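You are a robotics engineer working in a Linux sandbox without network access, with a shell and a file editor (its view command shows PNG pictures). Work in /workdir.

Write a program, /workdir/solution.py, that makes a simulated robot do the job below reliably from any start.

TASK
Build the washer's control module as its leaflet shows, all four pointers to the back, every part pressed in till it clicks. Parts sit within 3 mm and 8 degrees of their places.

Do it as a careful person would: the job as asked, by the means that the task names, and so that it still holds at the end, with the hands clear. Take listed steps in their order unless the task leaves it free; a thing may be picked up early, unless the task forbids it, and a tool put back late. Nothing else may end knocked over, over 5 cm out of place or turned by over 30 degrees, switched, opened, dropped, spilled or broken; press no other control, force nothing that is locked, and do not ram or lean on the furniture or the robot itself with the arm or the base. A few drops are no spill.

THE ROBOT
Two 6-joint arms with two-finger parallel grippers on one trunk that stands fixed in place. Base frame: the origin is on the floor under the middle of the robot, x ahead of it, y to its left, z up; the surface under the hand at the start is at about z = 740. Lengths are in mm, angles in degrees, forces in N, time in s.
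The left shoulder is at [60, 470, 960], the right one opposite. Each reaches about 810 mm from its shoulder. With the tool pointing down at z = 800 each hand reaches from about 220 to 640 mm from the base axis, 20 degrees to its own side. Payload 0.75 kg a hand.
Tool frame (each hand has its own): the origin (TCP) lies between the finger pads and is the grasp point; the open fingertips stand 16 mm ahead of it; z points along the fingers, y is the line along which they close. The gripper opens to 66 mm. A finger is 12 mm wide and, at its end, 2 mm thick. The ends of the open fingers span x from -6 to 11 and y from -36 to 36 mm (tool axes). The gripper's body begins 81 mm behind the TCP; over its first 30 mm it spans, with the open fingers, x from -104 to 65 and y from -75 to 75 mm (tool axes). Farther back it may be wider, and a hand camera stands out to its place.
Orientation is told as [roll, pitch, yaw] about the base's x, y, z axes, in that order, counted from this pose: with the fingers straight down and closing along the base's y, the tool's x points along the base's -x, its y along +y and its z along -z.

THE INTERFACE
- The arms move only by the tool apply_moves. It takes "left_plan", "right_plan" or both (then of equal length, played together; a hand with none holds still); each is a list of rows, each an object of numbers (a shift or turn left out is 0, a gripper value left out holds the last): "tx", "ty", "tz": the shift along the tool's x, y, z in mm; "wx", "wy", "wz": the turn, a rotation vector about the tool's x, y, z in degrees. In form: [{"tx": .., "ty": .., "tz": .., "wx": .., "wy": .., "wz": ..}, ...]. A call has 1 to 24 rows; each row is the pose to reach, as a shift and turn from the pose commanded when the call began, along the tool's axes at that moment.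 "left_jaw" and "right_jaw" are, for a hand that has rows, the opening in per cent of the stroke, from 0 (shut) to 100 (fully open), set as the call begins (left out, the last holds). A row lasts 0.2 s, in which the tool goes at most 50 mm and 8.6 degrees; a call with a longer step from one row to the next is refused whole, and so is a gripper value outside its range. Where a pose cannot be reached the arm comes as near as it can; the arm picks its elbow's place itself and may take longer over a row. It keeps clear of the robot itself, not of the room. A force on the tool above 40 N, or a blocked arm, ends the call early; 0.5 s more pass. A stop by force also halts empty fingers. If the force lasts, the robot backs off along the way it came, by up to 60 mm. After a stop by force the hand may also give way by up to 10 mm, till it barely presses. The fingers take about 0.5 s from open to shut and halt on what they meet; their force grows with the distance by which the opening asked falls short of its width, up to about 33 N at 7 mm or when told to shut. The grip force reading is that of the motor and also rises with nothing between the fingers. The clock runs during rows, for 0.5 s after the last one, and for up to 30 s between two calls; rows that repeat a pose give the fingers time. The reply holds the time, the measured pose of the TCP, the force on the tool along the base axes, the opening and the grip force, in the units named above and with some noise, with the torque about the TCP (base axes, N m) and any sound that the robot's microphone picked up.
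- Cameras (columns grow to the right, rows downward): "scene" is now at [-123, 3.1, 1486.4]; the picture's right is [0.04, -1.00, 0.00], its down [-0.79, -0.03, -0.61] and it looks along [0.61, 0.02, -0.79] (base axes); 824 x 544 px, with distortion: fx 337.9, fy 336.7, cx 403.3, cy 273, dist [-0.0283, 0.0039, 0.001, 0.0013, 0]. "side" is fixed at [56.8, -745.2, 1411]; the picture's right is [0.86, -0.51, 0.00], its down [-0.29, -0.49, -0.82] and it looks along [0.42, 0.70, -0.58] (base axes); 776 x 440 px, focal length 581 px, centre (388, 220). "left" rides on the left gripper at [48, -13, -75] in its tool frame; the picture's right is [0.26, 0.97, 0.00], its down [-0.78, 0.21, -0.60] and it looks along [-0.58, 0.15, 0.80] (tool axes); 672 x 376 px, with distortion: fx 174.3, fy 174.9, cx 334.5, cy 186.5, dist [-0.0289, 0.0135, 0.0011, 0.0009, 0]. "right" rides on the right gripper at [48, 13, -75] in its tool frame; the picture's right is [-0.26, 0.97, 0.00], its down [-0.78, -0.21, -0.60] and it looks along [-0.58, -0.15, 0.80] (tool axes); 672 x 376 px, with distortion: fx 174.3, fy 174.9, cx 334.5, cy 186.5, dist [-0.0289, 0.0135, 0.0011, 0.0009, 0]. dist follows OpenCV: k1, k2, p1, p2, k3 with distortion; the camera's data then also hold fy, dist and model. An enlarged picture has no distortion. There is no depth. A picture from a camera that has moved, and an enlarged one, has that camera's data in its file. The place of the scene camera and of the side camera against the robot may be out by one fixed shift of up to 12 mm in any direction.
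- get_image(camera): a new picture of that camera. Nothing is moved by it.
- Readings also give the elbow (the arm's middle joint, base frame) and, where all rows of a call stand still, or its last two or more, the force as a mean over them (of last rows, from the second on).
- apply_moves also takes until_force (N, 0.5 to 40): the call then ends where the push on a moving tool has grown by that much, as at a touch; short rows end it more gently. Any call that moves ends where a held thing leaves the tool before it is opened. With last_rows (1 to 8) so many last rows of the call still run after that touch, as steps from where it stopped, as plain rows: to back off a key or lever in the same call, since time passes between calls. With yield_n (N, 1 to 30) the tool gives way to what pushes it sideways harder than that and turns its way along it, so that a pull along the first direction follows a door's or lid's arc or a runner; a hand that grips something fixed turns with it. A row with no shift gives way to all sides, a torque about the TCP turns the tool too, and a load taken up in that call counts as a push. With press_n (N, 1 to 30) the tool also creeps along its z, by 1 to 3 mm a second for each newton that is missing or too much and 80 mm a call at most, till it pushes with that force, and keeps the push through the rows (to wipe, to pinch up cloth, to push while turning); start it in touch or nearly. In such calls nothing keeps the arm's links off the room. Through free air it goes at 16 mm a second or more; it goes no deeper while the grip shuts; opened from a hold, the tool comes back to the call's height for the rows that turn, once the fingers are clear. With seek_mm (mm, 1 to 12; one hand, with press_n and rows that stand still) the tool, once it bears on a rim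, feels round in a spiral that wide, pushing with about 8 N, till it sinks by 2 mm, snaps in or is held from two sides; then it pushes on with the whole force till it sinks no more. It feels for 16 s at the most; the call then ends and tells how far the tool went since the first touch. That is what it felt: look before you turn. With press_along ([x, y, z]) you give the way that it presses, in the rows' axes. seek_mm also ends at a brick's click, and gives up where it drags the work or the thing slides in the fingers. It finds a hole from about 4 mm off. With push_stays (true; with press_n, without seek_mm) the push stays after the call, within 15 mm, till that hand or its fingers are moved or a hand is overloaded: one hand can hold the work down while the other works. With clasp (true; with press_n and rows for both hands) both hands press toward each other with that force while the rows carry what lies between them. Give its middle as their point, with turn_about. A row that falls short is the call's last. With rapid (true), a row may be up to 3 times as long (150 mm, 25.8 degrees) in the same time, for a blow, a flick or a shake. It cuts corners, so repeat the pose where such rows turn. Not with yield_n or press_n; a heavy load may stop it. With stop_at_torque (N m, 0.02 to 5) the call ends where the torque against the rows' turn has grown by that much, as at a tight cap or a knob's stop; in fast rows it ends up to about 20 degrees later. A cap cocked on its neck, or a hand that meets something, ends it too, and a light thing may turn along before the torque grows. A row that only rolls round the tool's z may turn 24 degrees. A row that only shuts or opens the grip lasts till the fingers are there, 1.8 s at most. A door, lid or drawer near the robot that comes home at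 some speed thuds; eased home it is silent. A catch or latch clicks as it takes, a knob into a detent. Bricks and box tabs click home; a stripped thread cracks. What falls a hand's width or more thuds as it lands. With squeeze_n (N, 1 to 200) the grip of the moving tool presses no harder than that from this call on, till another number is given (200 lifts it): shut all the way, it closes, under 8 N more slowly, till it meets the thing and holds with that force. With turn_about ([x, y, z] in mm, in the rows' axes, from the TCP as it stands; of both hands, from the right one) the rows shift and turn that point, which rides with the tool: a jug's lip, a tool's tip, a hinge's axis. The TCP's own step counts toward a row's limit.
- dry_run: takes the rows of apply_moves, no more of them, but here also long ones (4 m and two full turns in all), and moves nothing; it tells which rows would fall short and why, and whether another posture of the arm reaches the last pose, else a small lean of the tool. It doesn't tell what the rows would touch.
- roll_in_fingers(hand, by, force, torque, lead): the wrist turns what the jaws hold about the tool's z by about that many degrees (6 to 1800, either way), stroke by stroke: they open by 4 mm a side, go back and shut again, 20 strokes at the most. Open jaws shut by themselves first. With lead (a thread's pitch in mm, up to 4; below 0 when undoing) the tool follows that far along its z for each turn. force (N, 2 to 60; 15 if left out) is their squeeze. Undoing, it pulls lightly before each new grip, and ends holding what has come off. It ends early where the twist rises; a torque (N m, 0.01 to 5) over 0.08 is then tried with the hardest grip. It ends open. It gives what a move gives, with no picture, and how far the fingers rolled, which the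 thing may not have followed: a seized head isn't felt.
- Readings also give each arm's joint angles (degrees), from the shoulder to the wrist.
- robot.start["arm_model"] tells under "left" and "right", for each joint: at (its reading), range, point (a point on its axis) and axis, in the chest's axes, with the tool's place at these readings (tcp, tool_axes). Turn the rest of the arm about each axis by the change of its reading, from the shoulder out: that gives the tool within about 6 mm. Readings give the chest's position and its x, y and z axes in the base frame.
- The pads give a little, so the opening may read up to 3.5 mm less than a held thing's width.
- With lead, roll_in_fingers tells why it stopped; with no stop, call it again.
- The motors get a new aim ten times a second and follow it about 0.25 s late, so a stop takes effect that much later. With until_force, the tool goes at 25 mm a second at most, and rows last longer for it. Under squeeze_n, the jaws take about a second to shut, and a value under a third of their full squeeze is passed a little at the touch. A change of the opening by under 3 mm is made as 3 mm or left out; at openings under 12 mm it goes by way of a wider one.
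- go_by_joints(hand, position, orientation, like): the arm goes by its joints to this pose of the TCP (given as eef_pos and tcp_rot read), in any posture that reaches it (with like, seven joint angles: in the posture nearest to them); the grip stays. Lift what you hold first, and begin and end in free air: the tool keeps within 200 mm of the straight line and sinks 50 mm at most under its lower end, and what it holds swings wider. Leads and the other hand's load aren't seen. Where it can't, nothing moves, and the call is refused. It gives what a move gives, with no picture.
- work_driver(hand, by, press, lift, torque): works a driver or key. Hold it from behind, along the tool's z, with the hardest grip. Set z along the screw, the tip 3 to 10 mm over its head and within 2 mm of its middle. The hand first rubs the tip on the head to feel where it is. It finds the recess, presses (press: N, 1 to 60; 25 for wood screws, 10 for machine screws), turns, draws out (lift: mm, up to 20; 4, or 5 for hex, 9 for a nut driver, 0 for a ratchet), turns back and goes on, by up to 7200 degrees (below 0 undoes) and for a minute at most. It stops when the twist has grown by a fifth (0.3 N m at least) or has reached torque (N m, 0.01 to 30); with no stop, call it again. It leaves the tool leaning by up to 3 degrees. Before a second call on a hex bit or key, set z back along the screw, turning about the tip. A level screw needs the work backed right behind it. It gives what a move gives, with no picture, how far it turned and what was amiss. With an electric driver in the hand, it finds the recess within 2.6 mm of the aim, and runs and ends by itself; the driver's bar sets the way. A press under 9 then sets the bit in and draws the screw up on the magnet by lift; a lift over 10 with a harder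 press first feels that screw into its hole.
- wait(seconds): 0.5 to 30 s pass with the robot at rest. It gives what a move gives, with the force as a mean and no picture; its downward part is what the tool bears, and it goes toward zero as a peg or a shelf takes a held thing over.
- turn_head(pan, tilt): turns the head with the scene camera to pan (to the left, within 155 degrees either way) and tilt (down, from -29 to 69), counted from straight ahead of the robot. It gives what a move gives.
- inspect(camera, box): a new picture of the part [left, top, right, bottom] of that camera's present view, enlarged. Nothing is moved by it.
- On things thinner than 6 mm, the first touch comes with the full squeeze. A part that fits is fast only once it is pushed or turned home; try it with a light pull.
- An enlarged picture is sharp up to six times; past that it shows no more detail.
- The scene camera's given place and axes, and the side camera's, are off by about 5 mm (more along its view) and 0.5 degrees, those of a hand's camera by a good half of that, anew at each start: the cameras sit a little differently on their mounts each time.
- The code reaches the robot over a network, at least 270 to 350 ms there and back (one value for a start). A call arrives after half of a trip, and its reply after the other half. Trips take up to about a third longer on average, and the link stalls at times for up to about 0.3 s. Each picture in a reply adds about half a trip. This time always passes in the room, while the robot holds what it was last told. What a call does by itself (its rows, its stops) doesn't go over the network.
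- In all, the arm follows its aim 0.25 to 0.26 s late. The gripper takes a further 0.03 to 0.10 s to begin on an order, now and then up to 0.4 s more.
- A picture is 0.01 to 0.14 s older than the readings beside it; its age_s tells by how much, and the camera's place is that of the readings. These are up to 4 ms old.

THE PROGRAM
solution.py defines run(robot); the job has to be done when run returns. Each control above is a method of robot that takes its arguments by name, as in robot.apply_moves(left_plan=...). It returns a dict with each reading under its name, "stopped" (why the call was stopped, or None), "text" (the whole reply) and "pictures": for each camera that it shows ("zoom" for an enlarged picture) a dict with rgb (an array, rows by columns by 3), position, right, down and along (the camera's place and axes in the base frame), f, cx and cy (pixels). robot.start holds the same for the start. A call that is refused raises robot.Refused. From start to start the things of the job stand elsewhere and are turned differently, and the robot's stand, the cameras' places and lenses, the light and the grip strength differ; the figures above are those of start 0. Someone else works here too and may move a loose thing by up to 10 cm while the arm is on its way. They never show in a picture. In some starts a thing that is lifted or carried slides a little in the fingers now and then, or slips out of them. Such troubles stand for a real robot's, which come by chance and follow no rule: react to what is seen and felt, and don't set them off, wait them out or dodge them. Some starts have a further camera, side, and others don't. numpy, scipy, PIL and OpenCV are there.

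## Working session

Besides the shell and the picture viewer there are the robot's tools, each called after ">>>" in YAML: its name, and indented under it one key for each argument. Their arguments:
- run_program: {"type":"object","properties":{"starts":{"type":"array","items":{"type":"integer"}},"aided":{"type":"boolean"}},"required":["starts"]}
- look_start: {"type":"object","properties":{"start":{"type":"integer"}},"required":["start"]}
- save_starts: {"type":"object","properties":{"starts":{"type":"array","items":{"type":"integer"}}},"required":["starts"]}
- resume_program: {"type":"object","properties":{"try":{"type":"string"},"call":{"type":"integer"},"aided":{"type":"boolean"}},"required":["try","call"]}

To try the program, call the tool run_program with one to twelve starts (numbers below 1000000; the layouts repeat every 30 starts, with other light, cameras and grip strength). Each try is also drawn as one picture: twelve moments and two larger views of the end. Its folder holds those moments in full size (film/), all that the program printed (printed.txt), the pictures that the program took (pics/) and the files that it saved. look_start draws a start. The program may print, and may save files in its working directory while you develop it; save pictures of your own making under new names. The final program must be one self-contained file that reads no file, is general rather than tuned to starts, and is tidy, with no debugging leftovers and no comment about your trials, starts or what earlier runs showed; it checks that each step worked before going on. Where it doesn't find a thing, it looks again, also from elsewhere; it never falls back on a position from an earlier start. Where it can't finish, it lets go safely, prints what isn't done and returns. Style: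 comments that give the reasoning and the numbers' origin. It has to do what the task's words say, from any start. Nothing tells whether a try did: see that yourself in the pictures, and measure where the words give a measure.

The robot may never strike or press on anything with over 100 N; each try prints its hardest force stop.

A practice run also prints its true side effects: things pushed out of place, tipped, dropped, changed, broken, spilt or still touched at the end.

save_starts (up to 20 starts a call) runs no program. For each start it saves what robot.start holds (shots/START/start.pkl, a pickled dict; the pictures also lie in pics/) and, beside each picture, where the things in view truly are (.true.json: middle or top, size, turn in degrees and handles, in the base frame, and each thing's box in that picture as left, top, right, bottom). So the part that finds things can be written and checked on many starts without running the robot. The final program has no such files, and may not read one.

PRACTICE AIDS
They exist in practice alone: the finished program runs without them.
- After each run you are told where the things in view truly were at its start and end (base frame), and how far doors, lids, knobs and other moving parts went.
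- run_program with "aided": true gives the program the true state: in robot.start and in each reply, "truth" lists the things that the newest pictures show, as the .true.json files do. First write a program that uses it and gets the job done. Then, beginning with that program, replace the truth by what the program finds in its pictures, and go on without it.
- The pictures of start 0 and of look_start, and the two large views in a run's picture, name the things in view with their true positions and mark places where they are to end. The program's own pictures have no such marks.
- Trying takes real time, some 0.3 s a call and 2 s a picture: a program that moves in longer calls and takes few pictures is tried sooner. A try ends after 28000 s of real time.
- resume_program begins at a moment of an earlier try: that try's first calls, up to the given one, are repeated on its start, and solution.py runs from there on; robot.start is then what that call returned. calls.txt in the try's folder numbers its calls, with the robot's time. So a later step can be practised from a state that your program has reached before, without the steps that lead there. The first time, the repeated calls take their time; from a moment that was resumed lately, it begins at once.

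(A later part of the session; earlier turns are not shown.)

```bash
cd /workdir; cat src/f_bench.py; cat src/h_plan.py
```

```text
# ---------------------------------------------------------------------------------------------
# Finding the tray, and calibrating the arms on it.
# ---------------------------------------------------------------------------------------------

TABLE_HEIGHT = 740.0  # roughly, as the task gives it; the calibration measures the tray's own
SURVEYED = rectangle(-45, 0, 0, 470, 900)  # the tray and the table around it
STAGE = Shape().add(TRAY, np.eye(4))
for _name, _kind in CARRIERS.items():
    STAGE.add(_kind.shape, STAND_PLACES[_name])


def tool_pose(tip, azimuth=0.0, lean=0.0, roll=0.0):
    """The tool with its fingertips at a point, leaning from straight down toward an azimuth.

    At roll 0 the hand camera is on the low side of a leaning tool."""
    R = about(2, azimuth) @ about(1, -lean) @ TOOL_DOWN @ about(2, roll)
    return pose(R, np.asarray(tip, float) - R @ TIP)


def park_pose(arm):
    """Beside the tray, out of the scene camera's sight of it and out of the other arm's way."""
    return tool_pose(arm.shoulder + (270, -70 * arm.side, 30), -15 * arm.side)


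def plain_pixels(picture, points):
    """Where points lie in a camera's plain picture, with its distortion."""
    axes = np.array([picture["right"], picture["down"], picture["along"]])
    seen = (np.asarray(points, float) - picture["position"]) @ axes.T
    flat = seen[..., :2] / np.maximum(seen[..., 2:], 1.0)
    k1, k2 = picture["dist"][:2] if picture.get("dist") is not None else (0, 0)
    square = (flat ** 2).sum(-1, keepdims=True).clip(0, 4)
    return flat * (1 + k1 * square + k2 * square ** 2) * picture["f"] \
        + (picture["cx"], picture["cy"])


def mosaic(robot, picture, points):
    """One sharp view of the scene camera around some points, joined from enlarged pictures."""
    size = np.array(picture["rgb"].shape[1::-1])
    zoom = min(6.0, 2100 / picture["f"])  # about 0.45 mm to a pixel
    uv = plain_pixels(picture, points)
    low, high = uv.min(0).clip(0, size), uv.max(0).clip(0, size)
    tile = np.ceil(size / zoom)
    counts = np.ceil((high - low - 5) / (tile - 5)).clip(1).astype(int)
    starts = [np.linspace(low[k], high[k] - tile[k], counts[k]) if counts[k] > 1
              else np.array([(low[k] + high[k] - tile[k]) / 2]) for k in (0, 1)]
    tiles = []
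    for corner in itertools.product(*starts):
        corner = np.clip(np.round(corner), 0, size - tile)
        box = np.r_[corner, corner + tile].astype(int).tolist()
        tiles.append(robot.inspect(camera="scene", box=box)["pictures"]["zoom"])
    f = tiles[0]["f"]
    origins = np.array([-np.array([t["cx"], t["cy"]]) * f / t["f"] for t in tiles])
    centre = -origins.min(0).round()
    whole = tuple((origins.max(0) + centre + size).astype(int).tolist())
    rgb = np.zeros(whole[::-1] + (3,), np.uint8)
    for t, origin in zip(tiles, origins):
        M = np.c_[np.eye(2) * f / t["f"], origin + centre]
        cv2.warpAffine(np.ascontiguousarray(t["rgb"]), M, whole, rgb, cv2.INTER_LINEAR,
                       cv2.BORDER_TRANSPARENT)
    return View(dict(tiles[0], rgb=rgb, cx=centre[0], cy=centre[1]))


def find_mat(view):
    """The tray's rough pose: the large blue rectangle at the table's height, or None."""
    scale, origin = 4.0, np.array([100.0, -900.0])
    grid = np.stack(np.meshgrid(np.arange(250), np.arange(450), indexing="ij"), -1)
    level = TABLE_HEIGHT + MAT_HEIGHT
    uv = view.project(np.dstack([grid * scale + origin, np.full(grid.shape[:2], level)]))
    red, green, blue = np.moveaxis(view.colours(uv), -1, 0)
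    for blueness in (1.25, 1.15, 1.35, 1.05):  # the light's colour varies; the wood is under 0.8
        mask = (blue > blueness * red) & (green > red) & view.inside(uv)
        mask = cv2.morphologyEx(mask.astype(np.uint8), cv2.MORPH_OPEN, np.ones((3, 3), np.uint8))
        count, labels, stats, _ = cv2.connectedComponentsWithStats(mask)
        for label in 1 + np.flatnonzero(stats[1:, cv2.CC_STAT_AREA] > 3000):
            cells = np.argwhere(labels == label) * scale + origin
            middle, sides, angle = cv2.minAreaRect(cells.astype(np.float32))
            if np.abs(np.sort(sides) - (MAT_BACK - MAT_FRONT, 2 * MAT_SIDE)).max() < 50:
                yaw = (angle + (90 if sides[0] > sides[1] else 0) + 90) % 180 - 90
                return shift(*middle, level) @ spin(yaw) @ shift(-(MAT_BACK + MAT_FRONT) / 2)
    return None


def refit(views, shape, T, spread, covers=(), enough=0.88, hop=3.5):
    """Fits a shape, then hops aside: a fit may have settled on the next edge of several alike."""
    best = fit(views, shape, T, spread, covers, (10, 8, 6, 4, 3, 2, 1.5))
    for _ in range(3):
        if best[1] > enough:
            break
        hops = [fit(views, shape, best[0] @ shift(way * hop), spread, covers, (6, 4, 3, 2, 1.5), T)
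                for way in (EX, -EX, EY, -EY, EZ, -EZ)]
        better = max(hops, key=lambda result: result[1])
        if better[1] < best[1] + 0.01:
            break
        best = better
    return best


def search(view, shape, T, reach, spread, covers=(), turns=(-4, -2, 0, 2, 4), depths=(0,)):
    """Fits a shape whose pose may be out by reach pixels, and by some turns and depths."""
    sight = unit(T[:3, 3] - view.T[:3, 3])
    guesses = [shift(sight * depth) @ T @ spin(turn) for turn in turns for depth in depths]
    fits = [fit([view], shape, guess, spread, covers, (10, 8, 6, 4, 3, 2))
            for guess in [T] + [found for _, found in slide(view, shape, guesses, reach, covers, 4)[:3]]]
    return refit([view], shape, max(fits, key=lambda result: result[1])[0], spread, covers)


# Views for the calibration: a point of the tray (its y counts toward the arm's own side), and the
# tool's azimuth (counted inward), lean and roll. They span the postures that the job uses.
CALIBRATION_VIEWS = (((-20, 170), 20, 20, 0), ((-40, 170), 30, 0, 90), ((-70, 230), -60, 35, 0),
                     ((-70, 240), 110, 40, 0), ((-50, 90), 45, 40, 0), ((-10, 100), 0, 42, 180),
                     ((-30, 50), 80, 30, 180), ((-50, 220), 40, 5, -90))


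def calibration_pose(arm, tray, height, target, azimuth, lean, roll):
    """A reachable pose whose camera looks past the fingers at the target, or as near as may be."""
    point = apply(tray, (target[0], -arm.side * target[1], 0))
    R = tool_pose((0, 0, 0), arm.side * azimuth, lean, arm.side * roll)[:3, :3]
    for pull in np.arange(0, 300, 15.0):
        aim = point + pull * unit((arm.shoulder + (330, 150 * arm.side, 0) - point) * (1, 1, 0))
        for gap in np.arange(150, 400, 10.0):
            T = pose(R, aim - R @ (arm.camera[:3, 3] + gap * unit((-0.2, 0, 1))))
            if apply(T, hand_points(66))[:, 2].min() > height:
                break
        if arm.strain(T) < 3:
            return T, aim
    return None


def sighting(view, tray, found, doubt):
    """What a fit of the tray tells: the read joint angles, the camera's pose, and its weights."""
    seen = inverse(view.T) @ found
    carry = np.kron(np.eye(2), seen[:3, :3])  # from the tray's axes to the camera's
    carry[:3, 3:] = np.cross(seen[:3, 3], seen[:3, :3].T).T * np.pi / 180
    doubt = 4 * carry @ doubt @ carry.T + np.diag([0.3, 0.3, 0.3, 0.08, 0.08, 0.08]) ** 2
    return view.read, tray @ inverse(seen), np.linalg.inv(np.linalg.cholesky(doubt))


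def solve_calibration(arm, sightings):
    """Finds the joints' offsets, the camera's mount and the stand that explain the sightings.

    Returns by how much each is missed, in mm and degrees."""
    # The task tells of 2 to 6 degrees at the hand, of some 3 mm and 0.3 degrees at its camera, and
    # of up to 12 mm for the scene camera, by which the tray was placed.
    doubt = np.array([3, 3, 3, 3, 3, 3, 3, 3, 3, 0.4, 0.4, 0.4, 12, 12, 12, 0.3, 0.3])

    def misses(x):
        arm.offsets, arm.mount = x[:6], nudge(x[6:12])
        arm.base = shift(arm.shoulder) @ nudge(np.r_[x[12:], 0]) @ shift(-arm.shoulder)
        return np.array([motion_of(inverse(arm.eye(read)) @ eye) for read, eye, _ in sightings])

    def weighed(x):
        return np.r_[np.concatenate([s[2] @ miss for s, miss in zip(sightings, misses(x))]),
                     x / doubt]

    x = least_squares(weighed, np.zeros(17), x_scale=doubt, loss="soft_l1").x
    return misses(least_squares(weighed, x, x_scale=doubt, loss="cauchy", f_scale=2.0).x)


def calibrate(arm, tray, stage):
    """Shows the tray to the hand's camera from several sides, and fits the arm's errors to that."""
    views, sightings = [], []
    for target in CALIBRATION_VIEWS:
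        rough = len(sightings) < 3  # until then the hand may be 30 mm from where it is read
        height = tray[2, 3] + (90 if rough else 60)
        found = calibration_pose(arm, tray, height, *target)
        if found is None:
            continue
        arm.travel(found[0], height + 10)
        view = arm.look(found[1], 200)
        views.append(view)
        T, share, doubt = search(view, stage, tray, 120 if rough else 40, (10, 10, 10, 3, 3, 3),
                                 (), (-3, 0, 3), (-12, 0, 12) if rough else (0,))
        if share > 0.6:
            sightings.append(sighting(view, tray, T, doubt))
            solve_calibration(arm, sightings)
    # A fit may have gone astray while little was known; now each starts from what all agree on.
    for _ in range(2):
        sightings = []
        for view in views:
            arm.locate(view)
            T, share, doubt = fit([view], stage, tray, (4, 4, 4, 1, 1, 1))
            if share > 0.7:
                sightings.append(sighting(view, tray, T, doubt))
        if len(sightings) < 5:
            return False
        misses = solve_calibration(arm, sightings)
    arm.white = white_of(views, tray)
    print(arm.name, len(sightings), np.linalg.norm(misses[:, :3], axis=1).round(1))  # DEV
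    return np.median(np.linalg.norm(misses[:, :3], axis=1)) < 1.5


# ---------------------------------------------------------------------------------------------
# Planning: which arm takes a part how, and where it is set down on the way if one grasp won't do.
# Costs are in one unit throughout; a whole extra move costs MOVE_COST.
# ---------------------------------------------------------------------------------------------

MOVE_COST = 7.0
NARROW, WIDE = 1.6, 4.0  # the air beside each finger in a tight place, and where there is room
KEY_POINTS = np.r_[np.flatnonzero(HAND_POINTS[:, 2] == TIP[2])[::3],
                   np.flatnonzero(HAND_SIDES == 0)[::7]]
FINGERS = HAND_SIDES != 0


class Room:
    """A relief with safety margins: small for the fingers, larger for the hand's body."""

    def __init__(self, relief, limit=np.inf):
        self.relief = relief
        self.tight, self.easy, self.body = (relief.grown(margin) for margin in (1, 2, 7))
        self.body.z[np.arange(Relief.SIZE[0]) + Relief.ORIGIN[0] > limit] = 2000


class Grasps:
    """Ways to hold a thing: the tool's poses in its axes, the widths, and how poor each hold is."""

    def __init__(self, poses, widths, costs):
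        self.poses, self.widths, self.costs = (np.array(a, float) for a in (poses, widths, costs))

    def only(self, index):
        return Grasps(self.poses[index], self.widths[index], self.costs[index])

    def points(self, tools, index, air, which=np.s_[:]):
        """The hand's points at some of the grasps, with air beside each finger."""
        spread = (self.widths[index, None] / 2 + air) * HAND_SIDES[which]
        return HAND_POINTS[which] @ np.swapaxes(tools[index, :3, :3], 1, 2) \
            + tools[index, None, :3, 3] + spread[..., None] * tools[index, None, :3, 1]

    def crowding(self, T, room, wanted=True):
        """What each grasp on the thing at pose T costs for lack of room; infinite if it hits."""
        tools = T @ self.poses
        costs = np.full(len(tools), np.inf)
        live = np.flatnonzero((tools[:, 2, 2] < -0.5) & (np.abs(tools[:, 2, 1]) < 0.6) & wanted)
        live = live[room.relief.gap(self.points(tools, live, NARROW, KEY_POINTS)) > 0]
        tight = room.tight.gap(self.points(tools, live, NARROW, FINGERS))
        easy = room.easy.gap(self.points(tools, live, WIDE, FINGERS))
        body = room.body.gap(self.points(tools, live, 0, ~FINGERS))
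        cost = 0.4 * (3 - easy).clip(0, 4) + 1.0 * (2 - tight).clip(0, 2) \
            + 0.25 * (12 - body).clip(0) + 3 * (1 + tools[live, 2, 2])
        costs[live] = np.where((tight > 0.4) & (body > 3), cost, np.inf)
        return costs

    def prices(self, arms, T, room):
        """What it costs each arm to use each grasp on the thing at pose T; infinite if it can't."""
        tools = T @ self.poses
        down = np.flatnonzero(tools[:, 2, 2] < -0.5)
        strain = np.full((len(arms), len(tools)), np.inf)
        strain[:, down] = [(arm.strain(tools[down]) + arm.strain(shift(0, 0, 70) @ tools[down])) / 2
                           for arm in arms]
        return strain + self.crowding(T, room, np.isfinite(strain).any(0))


def side_grasps(kind, middle, size):
    """The fingers touch with their last few millimetres, so these must lie well on the faces."""
    edge, pad = np.linspace(-0.5, 0.5, 9) * TIP_WIDTH, np.arange(12)
    leans = np.r_[np.arange(0, 60, 7.5), np.arange(60, 180, 45 if kind.round else 15)] \
        if kind.name in KINDS else np.arange(0, 56, 5)
    for azimuth in range(0, 180, 20 if kind.round else 90):
        length, width = size[:2] if azimuth < 90 else size[1::-1]
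        back = 0 if kind.round else np.clip(length / 2 - 3.5, 0, 3)
        ups = np.unique(np.round(np.linspace(0, 1, 3) * max(size[2] / 2 - 3.5, 0)))
        for lean, u, z in itertools.product(np.union1d(leans, -leans), {-back, 0, back}, ups):
            c, s = np.cos(np.radians(lean)), np.sin(np.radians(lean))
            if u * s > 0.3 * back:  # off the middle only toward the hand
                continue
            z = z if abs(lean) <= 90 else -z
            inset = np.minimum(length / 2 - np.abs(u + edge * c), size[2] / 2 - np.abs(z + edge * s))
            held = np.mean((inset / 3.5).clip(0, 1))
            # The deeper the fingers go, the more of their pads bears on the faces.
            deep = np.mean((np.abs(u - pad * s) < length / 2) & (np.abs(z + pad * c) < size[2] / 2))
            tip = middle + about(2, azimuth) @ (u, 0, z)
            # A board that is held far from its middle droops; a clip's plate is thin.
            cost = 5 * (1 - held) + 1.5 * (1 - deep) + np.linalg.norm(middle[:2]) / 25 \
                + 4 * (kind.name == "clip" and middle[2] < 3)
            for roll in (0, 180) if held > 0.55 and deep > 0.28 else ():
                yield tool_pose(tip, azimuth, lean, roll), width, cost


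def end_grasps(kind):
    """Grasps between a plug's top and the tips of its blades: poor, but they reach where a plug
    that lies across the arm's way can't be taken by its sides."""
    length = kind.height + kind.pins
    axes = shift(0, 0, length / 2 - kind.pins) @ pose(about(0, 90))
    for lean, depth, aside, roll in itertools.product(range(0, 360, 15), (0, 3), (-1.5, 1.5),
                                                      (0, 180)):
        yield axes @ tool_pose((0, 0, 0), 0, lean, roll) @ shift(aside, 0, depth), length, 9 - depth / 2


@functools.lru_cache(None)
def grasps_of(kind):
    found = [grasp for handle in kind.handles for grasp in side_grasps(kind, *handle)]
    every = Grasps(*zip(*found, *(end_grasps(kind) if kind.pins else ())))
    near = FINGERS & (HAND_POINTS[:, 2] > -10)
    index = np.arange(len(every.poses))
    for air in (1.0, WIDE):  # the fingers must miss the rest of the thing
        index = index[~np.concatenate(
            [kind.shape.holds(every.points(every.poses, chunk, air, near), 0.8).any(1)
             for chunk in np.array_split(index, len(index) // 200 + 1)])]
    return every.only(index)


class Target:
    """A pose to bring a part to. Into a seat or a nest of a holder it has to be threaded."""

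    def __init__(self, T, holder=None, seat=None):
        self.T, self.holder, self.seat = T, holder, seat

    def turned(self, turn):
        return Target(self.T @ turn, self.holder, self.holder and self.seat @ turn)


class Stations:
    """The poses on a grid over the mat, and in the nests, in which a kind of part can wait."""

    def __init__(self, kind, arms, bench):
        self.targets, self.extra, self.kind, self.arms = [], [], kind, arms
        self.floor = Room(Relief(bench.level))
        spots = apply(bench.tray, [(x, y, 0) for x in range(-195, 80, 38)
                                   for y in range(-315, 316, 45)])
        spots = spots[bench.clearance(spots) > 18]
        self.groups = []  # the stations of a group differ in nothing but place and yaw
        for k, rest in enumerate(kind.rests if kind.name in KINDS else ()):
            if rest[2, 2] > -0.5:
                poses = [kind.resting(k, yaw, x, y, bench.level)
                         for x, y, _ in spots for yaw in range(0, 360, 45)]
                self.groups.append(np.arange(len(poses)) + len(self.targets))
                self.targets += map(Target, poses)
                # A knob may roll, and a clip rocks on the end of its plate.
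                self.extra += [6 if k and (kind.round or kind.name == "clip") else 0] * len(poses)
        self.flat = len(self.targets)
        for (top, pitch), turn in itertools.product(NESTS, kind.turns):
            if kind.pins and kind.pitch <= pitch < kind.pitch + 3:
                seat = shift(top) @ turn
                self.groups.append(np.array([len(self.targets)]))
                self.targets.append(Target(bench.tray @ seat, bench.stand, seat))
                self.extra.append(3)
        self.poses = np.array([target.T for target in self.targets]).reshape(-1, 4, 4)
        self.table = self.prices(grasps_of(kind))

    def prices(self, grasps):
        """As Grasps.prices for every station, but as if nothing stood near."""
        table = np.full((len(self.targets), len(self.arms), len(grasps.poses)), np.inf, np.float32)
        for group in self.groups:
            crowding = grasps.crowding(self.poses[group[0]], self.floor)
            for k in np.flatnonzero(np.isfinite(crowding)):
                tools = self.poses[group] @ grasps.poses[k]
                for a, arm in enumerate(self.arms):
                    near = np.linalg.norm(tools[:, :3, 3] - HAND * tools[:, :3, 2] - arm.shoulder,
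                                          axis=1) < UPPER_ARM + FOREARM
                    table[group[near], a, k] = arm.strain(tools[near]) + crowding[k]
        return table


Move = collections.namedtuple("Move", "cost arm grasp width target")


class Route:
    """The cheapest ways for a part to one of some goals, directly or by way of stations."""

    def __init__(self, job, part, goals, reserved=None):
        """reserved is a relief of what has to stay free. With it the first move is to a station."""
        self.job, self.part, self.goals, self.reserved = job, part, goals, reserved
        self.arms, self.grasps = job.arms, grasps_of(part.kind)
        self.room = Room(job.bench.relief(part), job.bench.limit)
        self.ends = self.at_goals(self.grasps)
        self.stations = None

    def at_goals(self, grasps):
        return np.array([grasps.prices(self.arms, goal.T, self.room) for goal in self.goals])

    def open_stations(self):
        self.stations = stations = self.job.stations(self.part.kind)
        self.table = stations.table.copy()
        bench, kind = self.job.bench, self.part.kind
        spots = stations.poses[:, :3, :3] @ kind.middle + stations.poses[:, :3, 3]
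        relief = self.room.relief if self.reserved is None \
            else Relief(np.maximum(self.room.relief.z, self.reserved.z))
        air = bench.clearance(spots, relief) - kind.radius
        # A nest is free if nothing stands higher than itself within the part's own width.
        air[stations.flat:] = 20 + bench.clearance(spots[stations.flat:], relief, 10.5) - kind.radius
        self.extra = np.where(air > 10, stations.extra + (30 - air).clip(0) / 10, np.inf)
        self.extra[stations.flat:][air[stations.flat:] < 20] = np.inf

    def worth(self, finish, which=np.s_[:]):
        """What it costs to set the part down at stations, and to finish from there."""
        leave = (self.table[which] + np.float32(finish + self.grasps.costs)).min((-2, -1))
        if self.reserved is not None:  # out of the way matters even if no way onward is known yet
            leave = np.minimum(leave, 30)
        return np.float32(MOVE_COST + self.extra[which] + leave)

    def finish(self):
        """What it costs to finish with each arm and grasp, over two more stations at the most."""
        finish = self.ends.min(0)
        for _ in range(2):
            finish = np.minimum(finish, (self.table + self.worth(finish)[:, None, None]).min(0))
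        return finish

    def best(self, hold=None):
        """The next move, or None. If the part is in a hand, the move goes on from that hold."""
        move = min((self.best_as(turn, hold) for turn in self.part.kind.turns),
                   key=lambda move: move.cost)
        return move if np.isfinite(move.cost) else None

    def best_as(self, turn, hold):
        """The best move if the part is taken to be turned about its Z, which makes no odds."""
        if hold is None:
            grasps, ends, T = self.grasps, self.ends, self.part.T @ turn
            start = grasps.prices(self.arms, T, self.room) + grasps.costs
            for arm, tool in self.part.failed:  # what has failed before is likely to fail again
                alike = np.einsum("kij,ij->k", (T @ grasps.poses)[:, :3, :3], tool[:3, :3])
                start[self.arms.index(arm), alike > 2.85] += 4
        else:
            grasps = Grasps([turn @ hold.grasp], [hold.width], [0])
            start = np.array([[0 if arm is hold.arm else np.inf] for arm in self.arms])
            ends = self.at_goals(grasps)

        def cheapest(totals, target):
            a, k = np.unravel_index(totals.argmin(), totals.shape)
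            return Move(totals[a, k], self.arms[a], turn @ grasps.poses[k], grasps.widths[k],
                        target.turned(turn))

        move = min((cheapest(start + end + (0 if self.reserved is None else np.inf), goal)
                    for end, goal in zip(ends, self.goals)), key=lambda move: move.cost)
        if move.cost > MOVE_COST + 2 and np.isfinite(start).any() and self.part.kind.name in KINDS:
            if self.stations is None:
                self.open_stations()
            first = self.table if hold is None else self.stations.prices(grasps)
            finish = self.finish()
            hopes = (start + first).min((1, 2)) + self.worth(finish)
            # The table knows no neighbours, so the most hopeful stations are priced anew.
            for t in np.argsort(hopes)[:30]:
                if not hopes[t] < move.cost - 0.7:
                    break
                target = self.stations.targets[t]
                self.table[t] = self.grasps.prices(self.arms, target.T, self.room)
                there = self.table[t] if hold is None \
                    else grasps.prices(self.arms, target.T, self.room)
                move = min(move, cheapest(start + there + self.worth(finish, t), target),
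                           key=lambda move: move.cost)
        return move
```

```bash
cd /workdir; cat src/g_parts.py
```

```text
# ---------------------------------------------------------------------------------------------
# The relief of all that stands on the table.
# ---------------------------------------------------------------------------------------------

class Relief:
    """Heights in cells of 1 mm. The hand comes down from above, so they tell all it can meet."""

    ORIGIN, SIZE = np.array([200, -640]), (720, 1280)

    def __init__(self, z):
        self.z = np.full(self.SIZE, z, np.float32)  # a level, or another relief's heights

    def add(self, shape, T):
        for corners, planes, _ in shape.solids:
            corners, normals = apply(T, corners), planes[:, :3] @ T[:3, :3].T
            low = np.floor(corners[:, :2].min(0) - self.ORIGIN).astype(int).clip(0, self.SIZE)
            high = np.ceil(corners[:, :2].max(0) - self.ORIGIN + 1).astype(int).clip(0, self.SIZE)
            x = np.arange(low[0], high[0])[:, None] + self.ORIGIN[0] - T[0, 3]
            y = np.arange(low[1], high[1])[None, :] + self.ORIGIN[1] - T[1, 3]
            top, bottom = corners[:, 2].max(), corners[:, 2].min()
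            for (nx, ny, nz), offset in zip(normals, planes[:, 3]):
                # Upright faces count as very steep; 0.3 mm more keeps thin pins from dropping out.
                z = T[2, 3] - (nx * x + ny * y + offset - 0.3 * (1 - abs(nz))) \
                    / (nz if abs(nz) > 1e-3 else 1e-3)
                top, bottom = (top, np.maximum(bottom, z)) if nz < -1e-3 \
                    else (np.minimum(top, z), bottom)
            window = self.z[low[0]:high[0], low[1]:high[1]]
            np.maximum(window, np.where(top >= bottom, top, 0), out=window, casting="unsafe")
        return self

    def grown(self, margin):
        disc = cv2.getStructuringElement(cv2.MORPH_ELLIPSE, (2 * margin + 1,) * 2)
        return Relief(cv2.dilate(self.z, disc))

    def under(self, points):
        i = np.rint(points[..., 0] - self.ORIGIN[0]).astype(int).clip(0, self.SIZE[0] - 1)
        j = np.rint(points[..., 1] - self.ORIGIN[1]).astype(int).clip(0, self.SIZE[1] - 1)
        return self.z[i, j]

    def gap(self, points):
        """How far a set of points, or each of several sets, could sink."""
        return (points[..., 2] - self.under(points)).min(-1)


# ---------------------------------------------------------------------------------------------
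# Finding loose parts: by colour, then by silhouette, then by edges.
# ---------------------------------------------------------------------------------------------

# Colours against white, measured in pictures: the mean and the spread of log(red / green),
# log(blue / green) and log(brightness).
COLOURS = {"mat": ((-0.22, 0.12, -0.4), (0.05, 0.04, 0.4)),
           "wood": ((0.16, -0.26, -0.25), (0.05, 0.06, 0.35)),
           "black": ((-0.03, 0.05, -1.6), (0.13, 0.12, 0.33)),
           "blue": ((-0.56, 0.57, -0.5), (0.15, 0.10, 0.45)),
           "red": ((0.85, -0.06, -0.55), (0.22, 0.08, 0.55)),
           "orange": ((0.46, -0.68, -0.3), (0.08, 0.16, 0.5)),
           "yellow": ((0.11, -0.77, -0.25), (0.06, 0.18, 0.4)),
           "green": ((-0.66, -0.45, -0.6), (0.16, 0.14, 0.45)),
           "cream": ((0.015, -0.12, -0.25), (0.03, 0.04, 0.45)),
           "white": ((-0.015, 0.015, -0.15), (0.035, 0.03, 0.35)),
           "brass": ((0.02, -0.33, -1.1), (0.12, 0.16, 0.4))}
MAT_COLOUR = np.array([0.505, 0.635, 0.725])  # the steadiest measure of a camera's white
NAMES = list(COLOURS) + ["grey"]
FLOOR, HIDDEN = 100, 101  # more values of a backdrop than the colours' numbers
GRAIN = 0.6               # mm to a pixel while silhouettes are compared


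def colour_shares(rgb, white):
    """For each colour, how likely each pixel has it."""
    level = np.log(rgb.astype(np.float32) / np.float32(white) + 0.04)
    features = (level[..., 0] - level[..., 1], level[..., 2] - level[..., 1], level.max(-1))
    odds = {}
    for name, (means, spreads) in COLOURS.items():
        square = sum(((f - m) / s) ** 2 for f, m, s in zip(features, means, spreads))
        odds[name] = (1 + square / 8) ** -5.5 / float(np.prod(spreads))  # a bell with wide skirts
    total = sum(odds.values()) + 0.3
    return {name: odd / total for name, odd in odds.items()}


def white_of(views, tray):
    """How white looks to a camera, from the mat in its pictures."""
    grid = apply(tray, [(x, y, 0) for x in range(-200, 90, 8) for y in range(-340, 340, 8)])
    seen = []
    for view in views:
        uv = view.project(grid)
        seen.append(view.colours(uv[view.inside(uv) & (apply(inverse(view.T), grid)[:, 2] > 0)]))
    rgb = np.vstack(seen)[:, 0]
    return np.median(rgb[(rgb[:, 2] > 1.15 * rgb[:, 0]) & (rgb[:, 1] > 60)], 0) / MAT_COLOUR


def backdrop(view, things):
    """The depths and the colours' numbers that the known things, as (shape, pose), would show."""
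    depth = np.full((view.height, view.width), 1e5, np.float32)
    labels = np.full(depth.shape, FLOOR, np.uint8)
    for shape, T in things:
        view.cast(shape, T, depth, labels, lambda c: FLOOR if c == "mat" else NAMES.index(c))
    for shape, T, _ in view.covers:
        view.cast(shape, T, depth, labels, lambda c: HIDDEN)
    labels[view.rgb.max(2) == 0] = HIDDEN  # outside the picture
    return depth, labels


def near_mask(mask, reach):
    return cv2.dilate(mask.astype(np.uint8), np.ones((2 * reach + 1,) * 2, np.uint8)) > 0


class Spot:
    """The surroundings of a point in one view, ready to be compared with poses of a part."""

    def __init__(self, view, point, things, size=76.0):
        self.view = view.facing(point, size, GRAIN)
        coarse = np.linalg.norm(point - view.T[:3, 3]) / view.f > 0.3
        self.sharp = view.facing(point, size, 0.3 if coarse else 0.2)
        self.shares = colour_shares(self.view.rgb, view.white)
        self.depth, self.behind = backdrop(self.view, things)
        self.maps = {}

    def evidence(self, kind):
        """One layer for each of the kind's colours: from 1 where it shows to -1 where it does not.

        It is near 0 where something else may stand before the part, or would look the same."""
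        if kind.name not in self.maps:
            shares, layers = self.shares, []
            hidden = near_mask(self.behind == HIDDEN, 2)
            floor = shares["mat"] + shares["wood"]
            against = np.where(near_mask(self.behind != FLOOR, 1), 0.3, 0.4 + 0.6 * floor)
            for colour in kind.colours:
                p = shares[colour]
                if colour == "brass":  # pins are thin and take on their surroundings' colour
                    p = np.maximum(p, 0.6 * (1 - floor - shares[kind.colour]).clip(0))
                elif colour == kind.colour:  # across print and highlights
                    p = cv2.morphologyEx(p, cv2.MORPH_CLOSE, np.ones((5, 5), np.uint8))
                same = near_mask(self.behind == NAMES.index(colour), 2)
                layer = np.where(hidden, 0, np.where(same, 0.5 * (p - 0.5).clip(None, 0),
                                                     p - (1 - p) * against))
                # Pins and marks are small but tell which way the part lies: they count more. What
                # the body earns where they are is theirs too, so that they are not a loss.
                layers.append(1.5 * layer + layers[0].clip(0) if layers else layer)
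            self.maps[kind.name] = np.dstack(layers).astype(np.float32)
        return self.maps[kind.name]

    def gain(self, kind, T):
        """The area, in square mm, that a pose explains less that which speaks against it."""
        image = np.zeros(self.behind.shape, np.uint8)
        self.view.cast(kind.shape, T, self.depth + 0.5, image, lambda c: 1 + kind.colours.index(c))
        evidence = self.evidence(kind)
        around = near_mask(image, 5) & ~near_mask(image, 2)  # the colour should end with the part
        return GRAIN ** 2 * (sum(evidence[image == k + 1, k].sum() for k in range(len(kind.colours)))
                             - 0.6 * evidence[around, 0].clip(0).sum())

    def slide(self, kind, T, reach):
        """Slides a rough drawing of a pose across the picture: the best gain, its middle's ray."""
        image = np.zeros(self.behind.shape, np.uint8)
        height = apply(inverse(T), self.view.T[:3, 3])[2]
        for corners, _, colour in sorted(kind.shape.solids,  # they are stacked along Z
                                         key=lambda solid: -abs(height - solid[0][:, 2].mean())):
            self.view.paint(image, apply(T, corners), 1 + kind.colours.index(colour))
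        u, v, width, height = cv2.boundingRect(image)
        if not width:
            return -np.inf, None
        left, top = max(u - reach, 0), max(v - reach, 0)
        drawing = image[v:v + height, u:u + width, None] == 1 + np.arange(len(kind.colours))
        gains = cv2.matchTemplate(
            self.evidence(kind)[top:v + height + reach, left:u + width + reach],
            drawing.astype(np.float32), cv2.TM_CCORR)
        _, gain, _, (du, dv) = cv2.minMaxLoc(gains)
        middle = self.view.project(apply(T, kind.middle)) + (left + du - u, top + dv - v)
        return gain * GRAIN ** 2, self.view.rays(middle)


def any_turns(count):
    """Evenly spread orientations, by the super-Fibonacci spiral."""
    s = np.arange(count) + 0.5
    r, a, b = np.sqrt(s / count), 2 * np.pi * s / np.sqrt(2), 2 * np.pi * s / 1.533751168755
    rest = np.sqrt(1 - r ** 2)
    turns = Rotation.from_quat(np.c_[r * np.sin(a), r * np.cos(a), rest * np.sin(b),
                                     rest * np.cos(b)]).as_matrix()
    return turns


def landings(kind, R, eye, ray, relief):
    """The poses, with the part's middle on a ray, in which it just touches what is below."""
    turned = pose(R) @ shift(-kind.middle)
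    heights = np.arange(TABLE_HEIGHT + 75, TABLE_HEIGHT, -0.5)
    middles = eye + ray * ((heights - eye[2]) / min(ray[2], -0.1))[:, None]
    gaps = relief.gap(apply(turned, kind.probes) + middles[:, None])
    touching = np.flatnonzero((gaps[:-1] > 0) & (gaps[1:] <= 0))
    return [shift(middles[k] - EZ * max(gaps[k + 1], -0.5) * (gaps[k] < 1) + ray * 0.3) @ turned
            for k in touching]


def judge(kind, T, spots, spread, covers):
    """Fits a pose by its edges. Returns its worth (square mm explained, on average) and the pose."""
    T, share, _ = fit([spot.sharp for spot in spots], kind.shape, T, spread, covers, (5, 3, 2))
    gain = np.mean([spot.gain(kind, T) for spot in spots])
    return gain + 0.7 * kind.area * (share - 0.7), T


def spread_for(T, across, up, tilt, yaw):
    """A covariance that is given in the base's axes, in those of a pose."""
    carry = np.kron(np.eye(2), T[:3, :3].T)
    return carry @ np.diag(np.array([across, across, up, tilt, tilt, yaw]) ** 2) @ carry.T


def best_pose(kind, spots, point, relief, covers, anyhow=False, reach=16):
    """Looks for a part near a point: resting on a face or, with anyhow, leaning in any way."""
    spot, eye = spots[0], spots[0].view.T[:3, 3]
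    if anyhow:
        turns = [R for R in any_turns(500 if kind.round else 1400) if kind.round or R[2, 0] > 0]
    else:
        turns = [about(2, yaw) @ rest[:3, :3] for k, rest in enumerate(kind.rests)
                 for yaw in np.arange(0, 180 if abs(rest[2, 2]) > 0.99 and not kind.round else 360,
                                      12.0 if k == 0 or not kind.round else 45.0)]
    slid = [(*spot.slide(kind, pose(R, point) @ shift(-kind.middle), int(reach / GRAIN)), R)
            for R in turns]
    slid.sort(key=lambda item: -item[0])
    found, tried = [], []
    for gain, ray, R in slid[:60]:
        if len(tried) == (10 if anyhow else 5) or gain < max(0.7 * slid[0][0], 0.1 * kind.area):
            break
        if any(np.trace(R.T @ other) > 2.87 for other in tried):  # within 20 degrees
            continue
        tried.append(R)
        for T in landings(kind, R, eye, ray, relief):
            if anyhow:
                found.append(judge(kind, T, spots, spread_for(T, 3, 1.5, 12, 12), covers))
            elif relief.under(apply(T, kind.middle)) > apply(T, kind.probes)[:, 2].min() - 1.5:
                found.append(judge(kind, T, spots, spread_for(T, 2.5, 0.3, 0.7, 8), covers))
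    return max(found, key=lambda item: item[0], default=(-np.inf, None))


# ---------------------------------------------------------------------------------------------
# The bench: where everything is believed to be.
# ---------------------------------------------------------------------------------------------

LEAFLET_X = 165.0  # the leaflet leans back from a foot that is 50 mm or more behind the mat
NEEDED = collections.Counter(name for name, _, _ in itertools.chain(*STEPS))


class Part:
    def __init__(self, kind, T, worth=1.0):
        self.kind, self.worth = kind, worth  # worth: about 1 for a part in plain sight
        self.holder, self.own = None, T      # what it has been put into, and its pose on that
        self.clicked = False
        self.failed = []  # the (arm, tool pose) with which it could not be picked up

    @property
    def T(self):
        return self.own if self.holder is None else self.holder.T @ self.own

    @property
    def middle(self):
        return apply(self.T, self.kind.middle)

    @property
    def root(self):
        return self if self.holder is None else self.holder.root

    def lie_flat(self, T):
        """Takes over the place and the yaw of a pose for itself and all that it is built into."""
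        root = self.root
        moved = T @ inverse(self.T) @ root.own
        upright = T[:3, 3] - spin(heading(moved[:3, 0]))[:3, :3] @ (inverse(root.own) @ self.T)[:3, 3]
        root.own = shift(upright[0], upright[1], root.own[2, 3]) @ spin(heading(moved[:3, 0]))

    def alike(self, T):
        """Of a pose and its half turn, if that is as good, the one nearer to the present pose."""
        if self.kind.pins and (self.T[:3, :2] * T[:3, :2]).sum() < 0:
            return T @ spin(180)
        return T


class Bench:
    def __init__(self, tray):
        self.tray, self.level = tray, tray[2, 3]
        self.carriers = {name: Part(kind, tray @ STAND_PLACES[name])
                         for name, kind in CARRIERS.items()}
        self.stand = Part(Kind("tray", TRAY, [((0, 0, 0), (0, 0, 0))], 0.0), tray)
        self.limit = tray[0, 3] + LEAFLET_X
        self.parts = []
        self.ground = Relief(self.level - MAT_HEIGHT).add(TRAY, tray)
        self.scene = None

    def things(self, *without):
        """All that is known, as (shape, pose), but for some parts or carriers."""
        return [(part.kind.shape, part.T) for part in
                [self.stand, *self.carriers.values(), *self.parts] if part not in without]

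    def relief(self, *without):
        relief = Relief(self.ground.z)
        for shape, T in self.things(self.stand, *without):
            relief.add(shape, T)
        return relief

    def clearance(self, points, relief=None, above=1.0):
        """How far points are from all that stands on the mat, and from the mat's edge."""
        z = (relief or self.ground).z - self.level
        free = ((z < above) & (z > -3)).astype(np.uint8)
        return Relief(cv2.distanceTransform(free, cv2.DIST_L2, 5)).under(points)

    def covers(self, view, point, *without, reach=45.0):
        """The solids that may stand between a camera and what is near a point."""
        sight, shape = unit(view.T[:3, 3] - point), Shape()
        for thing, T in self.things(*without):
            for solid in thing.solids:
                corners = apply(T, solid[0]) - point
                radius = np.linalg.norm(np.ptp(corners, axis=0)) / 2
                middle = corners.mean(0)
                if np.linalg.norm(middle - sight * max(middle @ sight, 0)) < radius + reach:
                    single = Shape()
                    single.solids = [solid]
                    shape.add(single, T)
        return [(shape, np.eye(4), 0.0)]

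    def identify(self, kinds, views, point, *without, guess=None, relief=None):
        """The part, of one of some kinds, that best explains what views show near a point."""
        things, relief = self.things(*without), relief or self.relief(*without)
        spots = [Spot(view, point, things) for view in views]
        covers = self.covers(views[0], point, *without)
        found = []
        for kind in kinds:
            found.append((*best_pose(kind, spots, point, relief, covers), kind))
            for top, _ in NESTS if kind.pins else ():
                T = self.tray @ shift(top)
                if np.linalg.norm(T[:2, 3] - point[:2]) < 25:
                    found.append((*judge(kind, T, spots, (1.5, 2, 0.5, 2, 2, 8), covers), kind))
        if guess is not None:
            kind, T = guess.kind, guess.T
            worth, T = judge(kind, T, spots, spread_for(T, 1.5, 0.5, 2, 4), covers)
            found.append((worth + 0.02 * kind.area, T, kind))
        worth, T, kind = max(found, key=lambda item: item[0])
        if 0.05 * kind.area < worth < 0.85 * kind.area:
            for kind in kinds:  # leaning on something is rare: it has to explain clearly more
                worth, T = best_pose(kind, spots, point, relief, covers, anyhow=True)
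                found.append((worth - 0.08 * kind.area, T, kind))
        worth, T, kind = max(found, key=lambda item: item[0])
        return Part(kind, T, worth / kind.area)

    def loose(self, name=None):
        return [part for part in self.parts if part.holder is None and name in (None, part.kind.name)]

    def missing(self):
        return NEEDED - collections.Counter(part.kind.name for part in self.parts)

    def patches(self, view, colours):
        """Patches of some colours that nothing known explains, largest first: (colour, point)."""
        gap = np.linalg.norm(view.T[:3, 3] - view.on_level(
            np.array([view.width, view.height]) / 2, self.level))
        small = view.scaled(min(gap / view.f / 0.9, 1))  # about 0.9 mm to a pixel
        shares, behind = colour_shares(small.rgb, view.white), backdrop(small, self.things())[1]
        found = []
        for colour in colours:
            mask = (shares[colour] > 0.5) & ~near_mask(behind == NAMES.index(colour), 3) \
                & ~near_mask(behind == HIDDEN, 4)
            if colour == "black":  # shadows lie along and under things
                mask &= (shares[colour] > 0.9) & ~near_mask(behind != FLOOR, 4)
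            mask = cv2.morphologyEx(mask.astype(np.uint8), cv2.MORPH_OPEN, np.ones((4, 4), np.uint8))
            count, _, stats, middles = cv2.connectedComponentsWithStats(mask)
            for area, uv in zip(stats[1:, cv2.CC_STAT_AREA], middles[1:]):
                point = small.on_level(uv, self.level + 8)
                x, y, _ = apply(inverse(self.tray), point)
                if 25 < area < 6000 and -262 < x < 230 and abs(y) < 480 \
                        and self.ground.under(point) < self.level + 25:
                    found.append((area, colour, point))
        return [item[1:] for item in sorted(found, key=lambda item: -item[0])]

    def built(self, holder, *without):
        """A carrier's shape with all that has been put into it, and those parts."""
        shape, parts = Shape().add(holder.kind.shape, np.eye(4)), []
        for part in [*self.carriers.values(), *self.parts]:
            if part.holder is holder and part not in without:
                inner, more = self.built(part, *without)
                shape.add(inner, part.own, 0.5)
                parts += [part, *more]
        return shape, parts

    def review(self, view, held=None):
        """Follows the carriers to where a view shows them, and forgets parts that it doesn't."""
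        for carrier in self.carriers.values():
            if carrier.holder is None and carrier is not held:
                self.follow(carrier, view)
        for part in self.loose():
            if part is not held:
                spot = Spot(view, part.middle, self.things(part))
                worth, T = judge(part.kind, part.T, [spot], spread_for(part.T, 1.5, 0.5, 1.5, 4),
                                 self.covers(view, part.middle, part))
                if worth < 0.3 * part.kind.area:
                    print("forgets", part.kind.name, worth / part.kind.area)  # DEV
                    self.parts.remove(part)

    def follow(self, carrier, view):
        shape, spread = self.built(carrier)[0], (3, 3, 0.5, 0.4, 0.4, 2)
        T, share, _ = refit([view], shape, carrier.T, spread, enough=0.8)
        if share < 0.75:  # someone has moved it, perhaps off its stand
            small = view.scaled(0.4)
            low = shift(0, 0, self.level - apply(carrier.T, shape.corners)[:, 2].min())
            guesses = [drop @ carrier.T @ spin(turn) for turn in range(-90, 91, 3)
                       for drop in (np.eye(4), low)]
            for _, guess in slide(small, shape, guesses, 150, stride=2)[:6]:
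                eye, level = view.T[:3, 3], min(
                    (carrier.T[2, 3], (low @ carrier.T)[2, 3]), key=lambda z: abs(z - guess[2, 3]))
                for z in {level, carrier.T[2, 3], (low @ carrier.T)[2, 3]}:
                    place = eye + (guess[:3, 3] - eye) * (z - eye[2]) / (guess[2, 3] - eye[2])
                    found = refit([view], shape, shift(place) @ spin(heading(guess[:3, 0])),
                                  (5, 5, 0.7, 1, 1, 4), enough=0.8)
                    if found[1] > share + 0.02:
                        T, share = found[:2]
            if share > 0.7:
                carrier.own = T
        print("follows %s %.2f" % (carrier.kind.name, share), motion_of(inverse(carrier.T) @ T))  # DEV
        if share > 0.7:
            carrier.lie_flat(T)

    def discover(self, view, least=0.4):
        """Adds the missing parts that a view shows."""
        for _ in range(3):  # parts that touch make one patch: each round takes one of them
            missing, relief = self.missing(), self.relief()
            kinds = [KINDS[name] for name in missing]
            found = [self.identify([kind for kind in kinds if kind.colour == colour], [view], point,
                                   relief=relief)
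                     for colour, point in self.patches(view, {kind.colour for kind in kinds})]
            count = len(self.parts)
            for part in sorted(found, key=lambda part: -part.worth * part.kind.area ** 0.3):
                if part.worth > least and self.missing()[part.kind.name] and all(
                        np.linalg.norm(np.cross(other.middle - part.middle,
                                                unit(part.middle - view.T[:3, 3]))) > 10
                        for other in self.parts):
                    self.parts.append(part)
            if count == len(self.parts) or not self.missing():
                return
```

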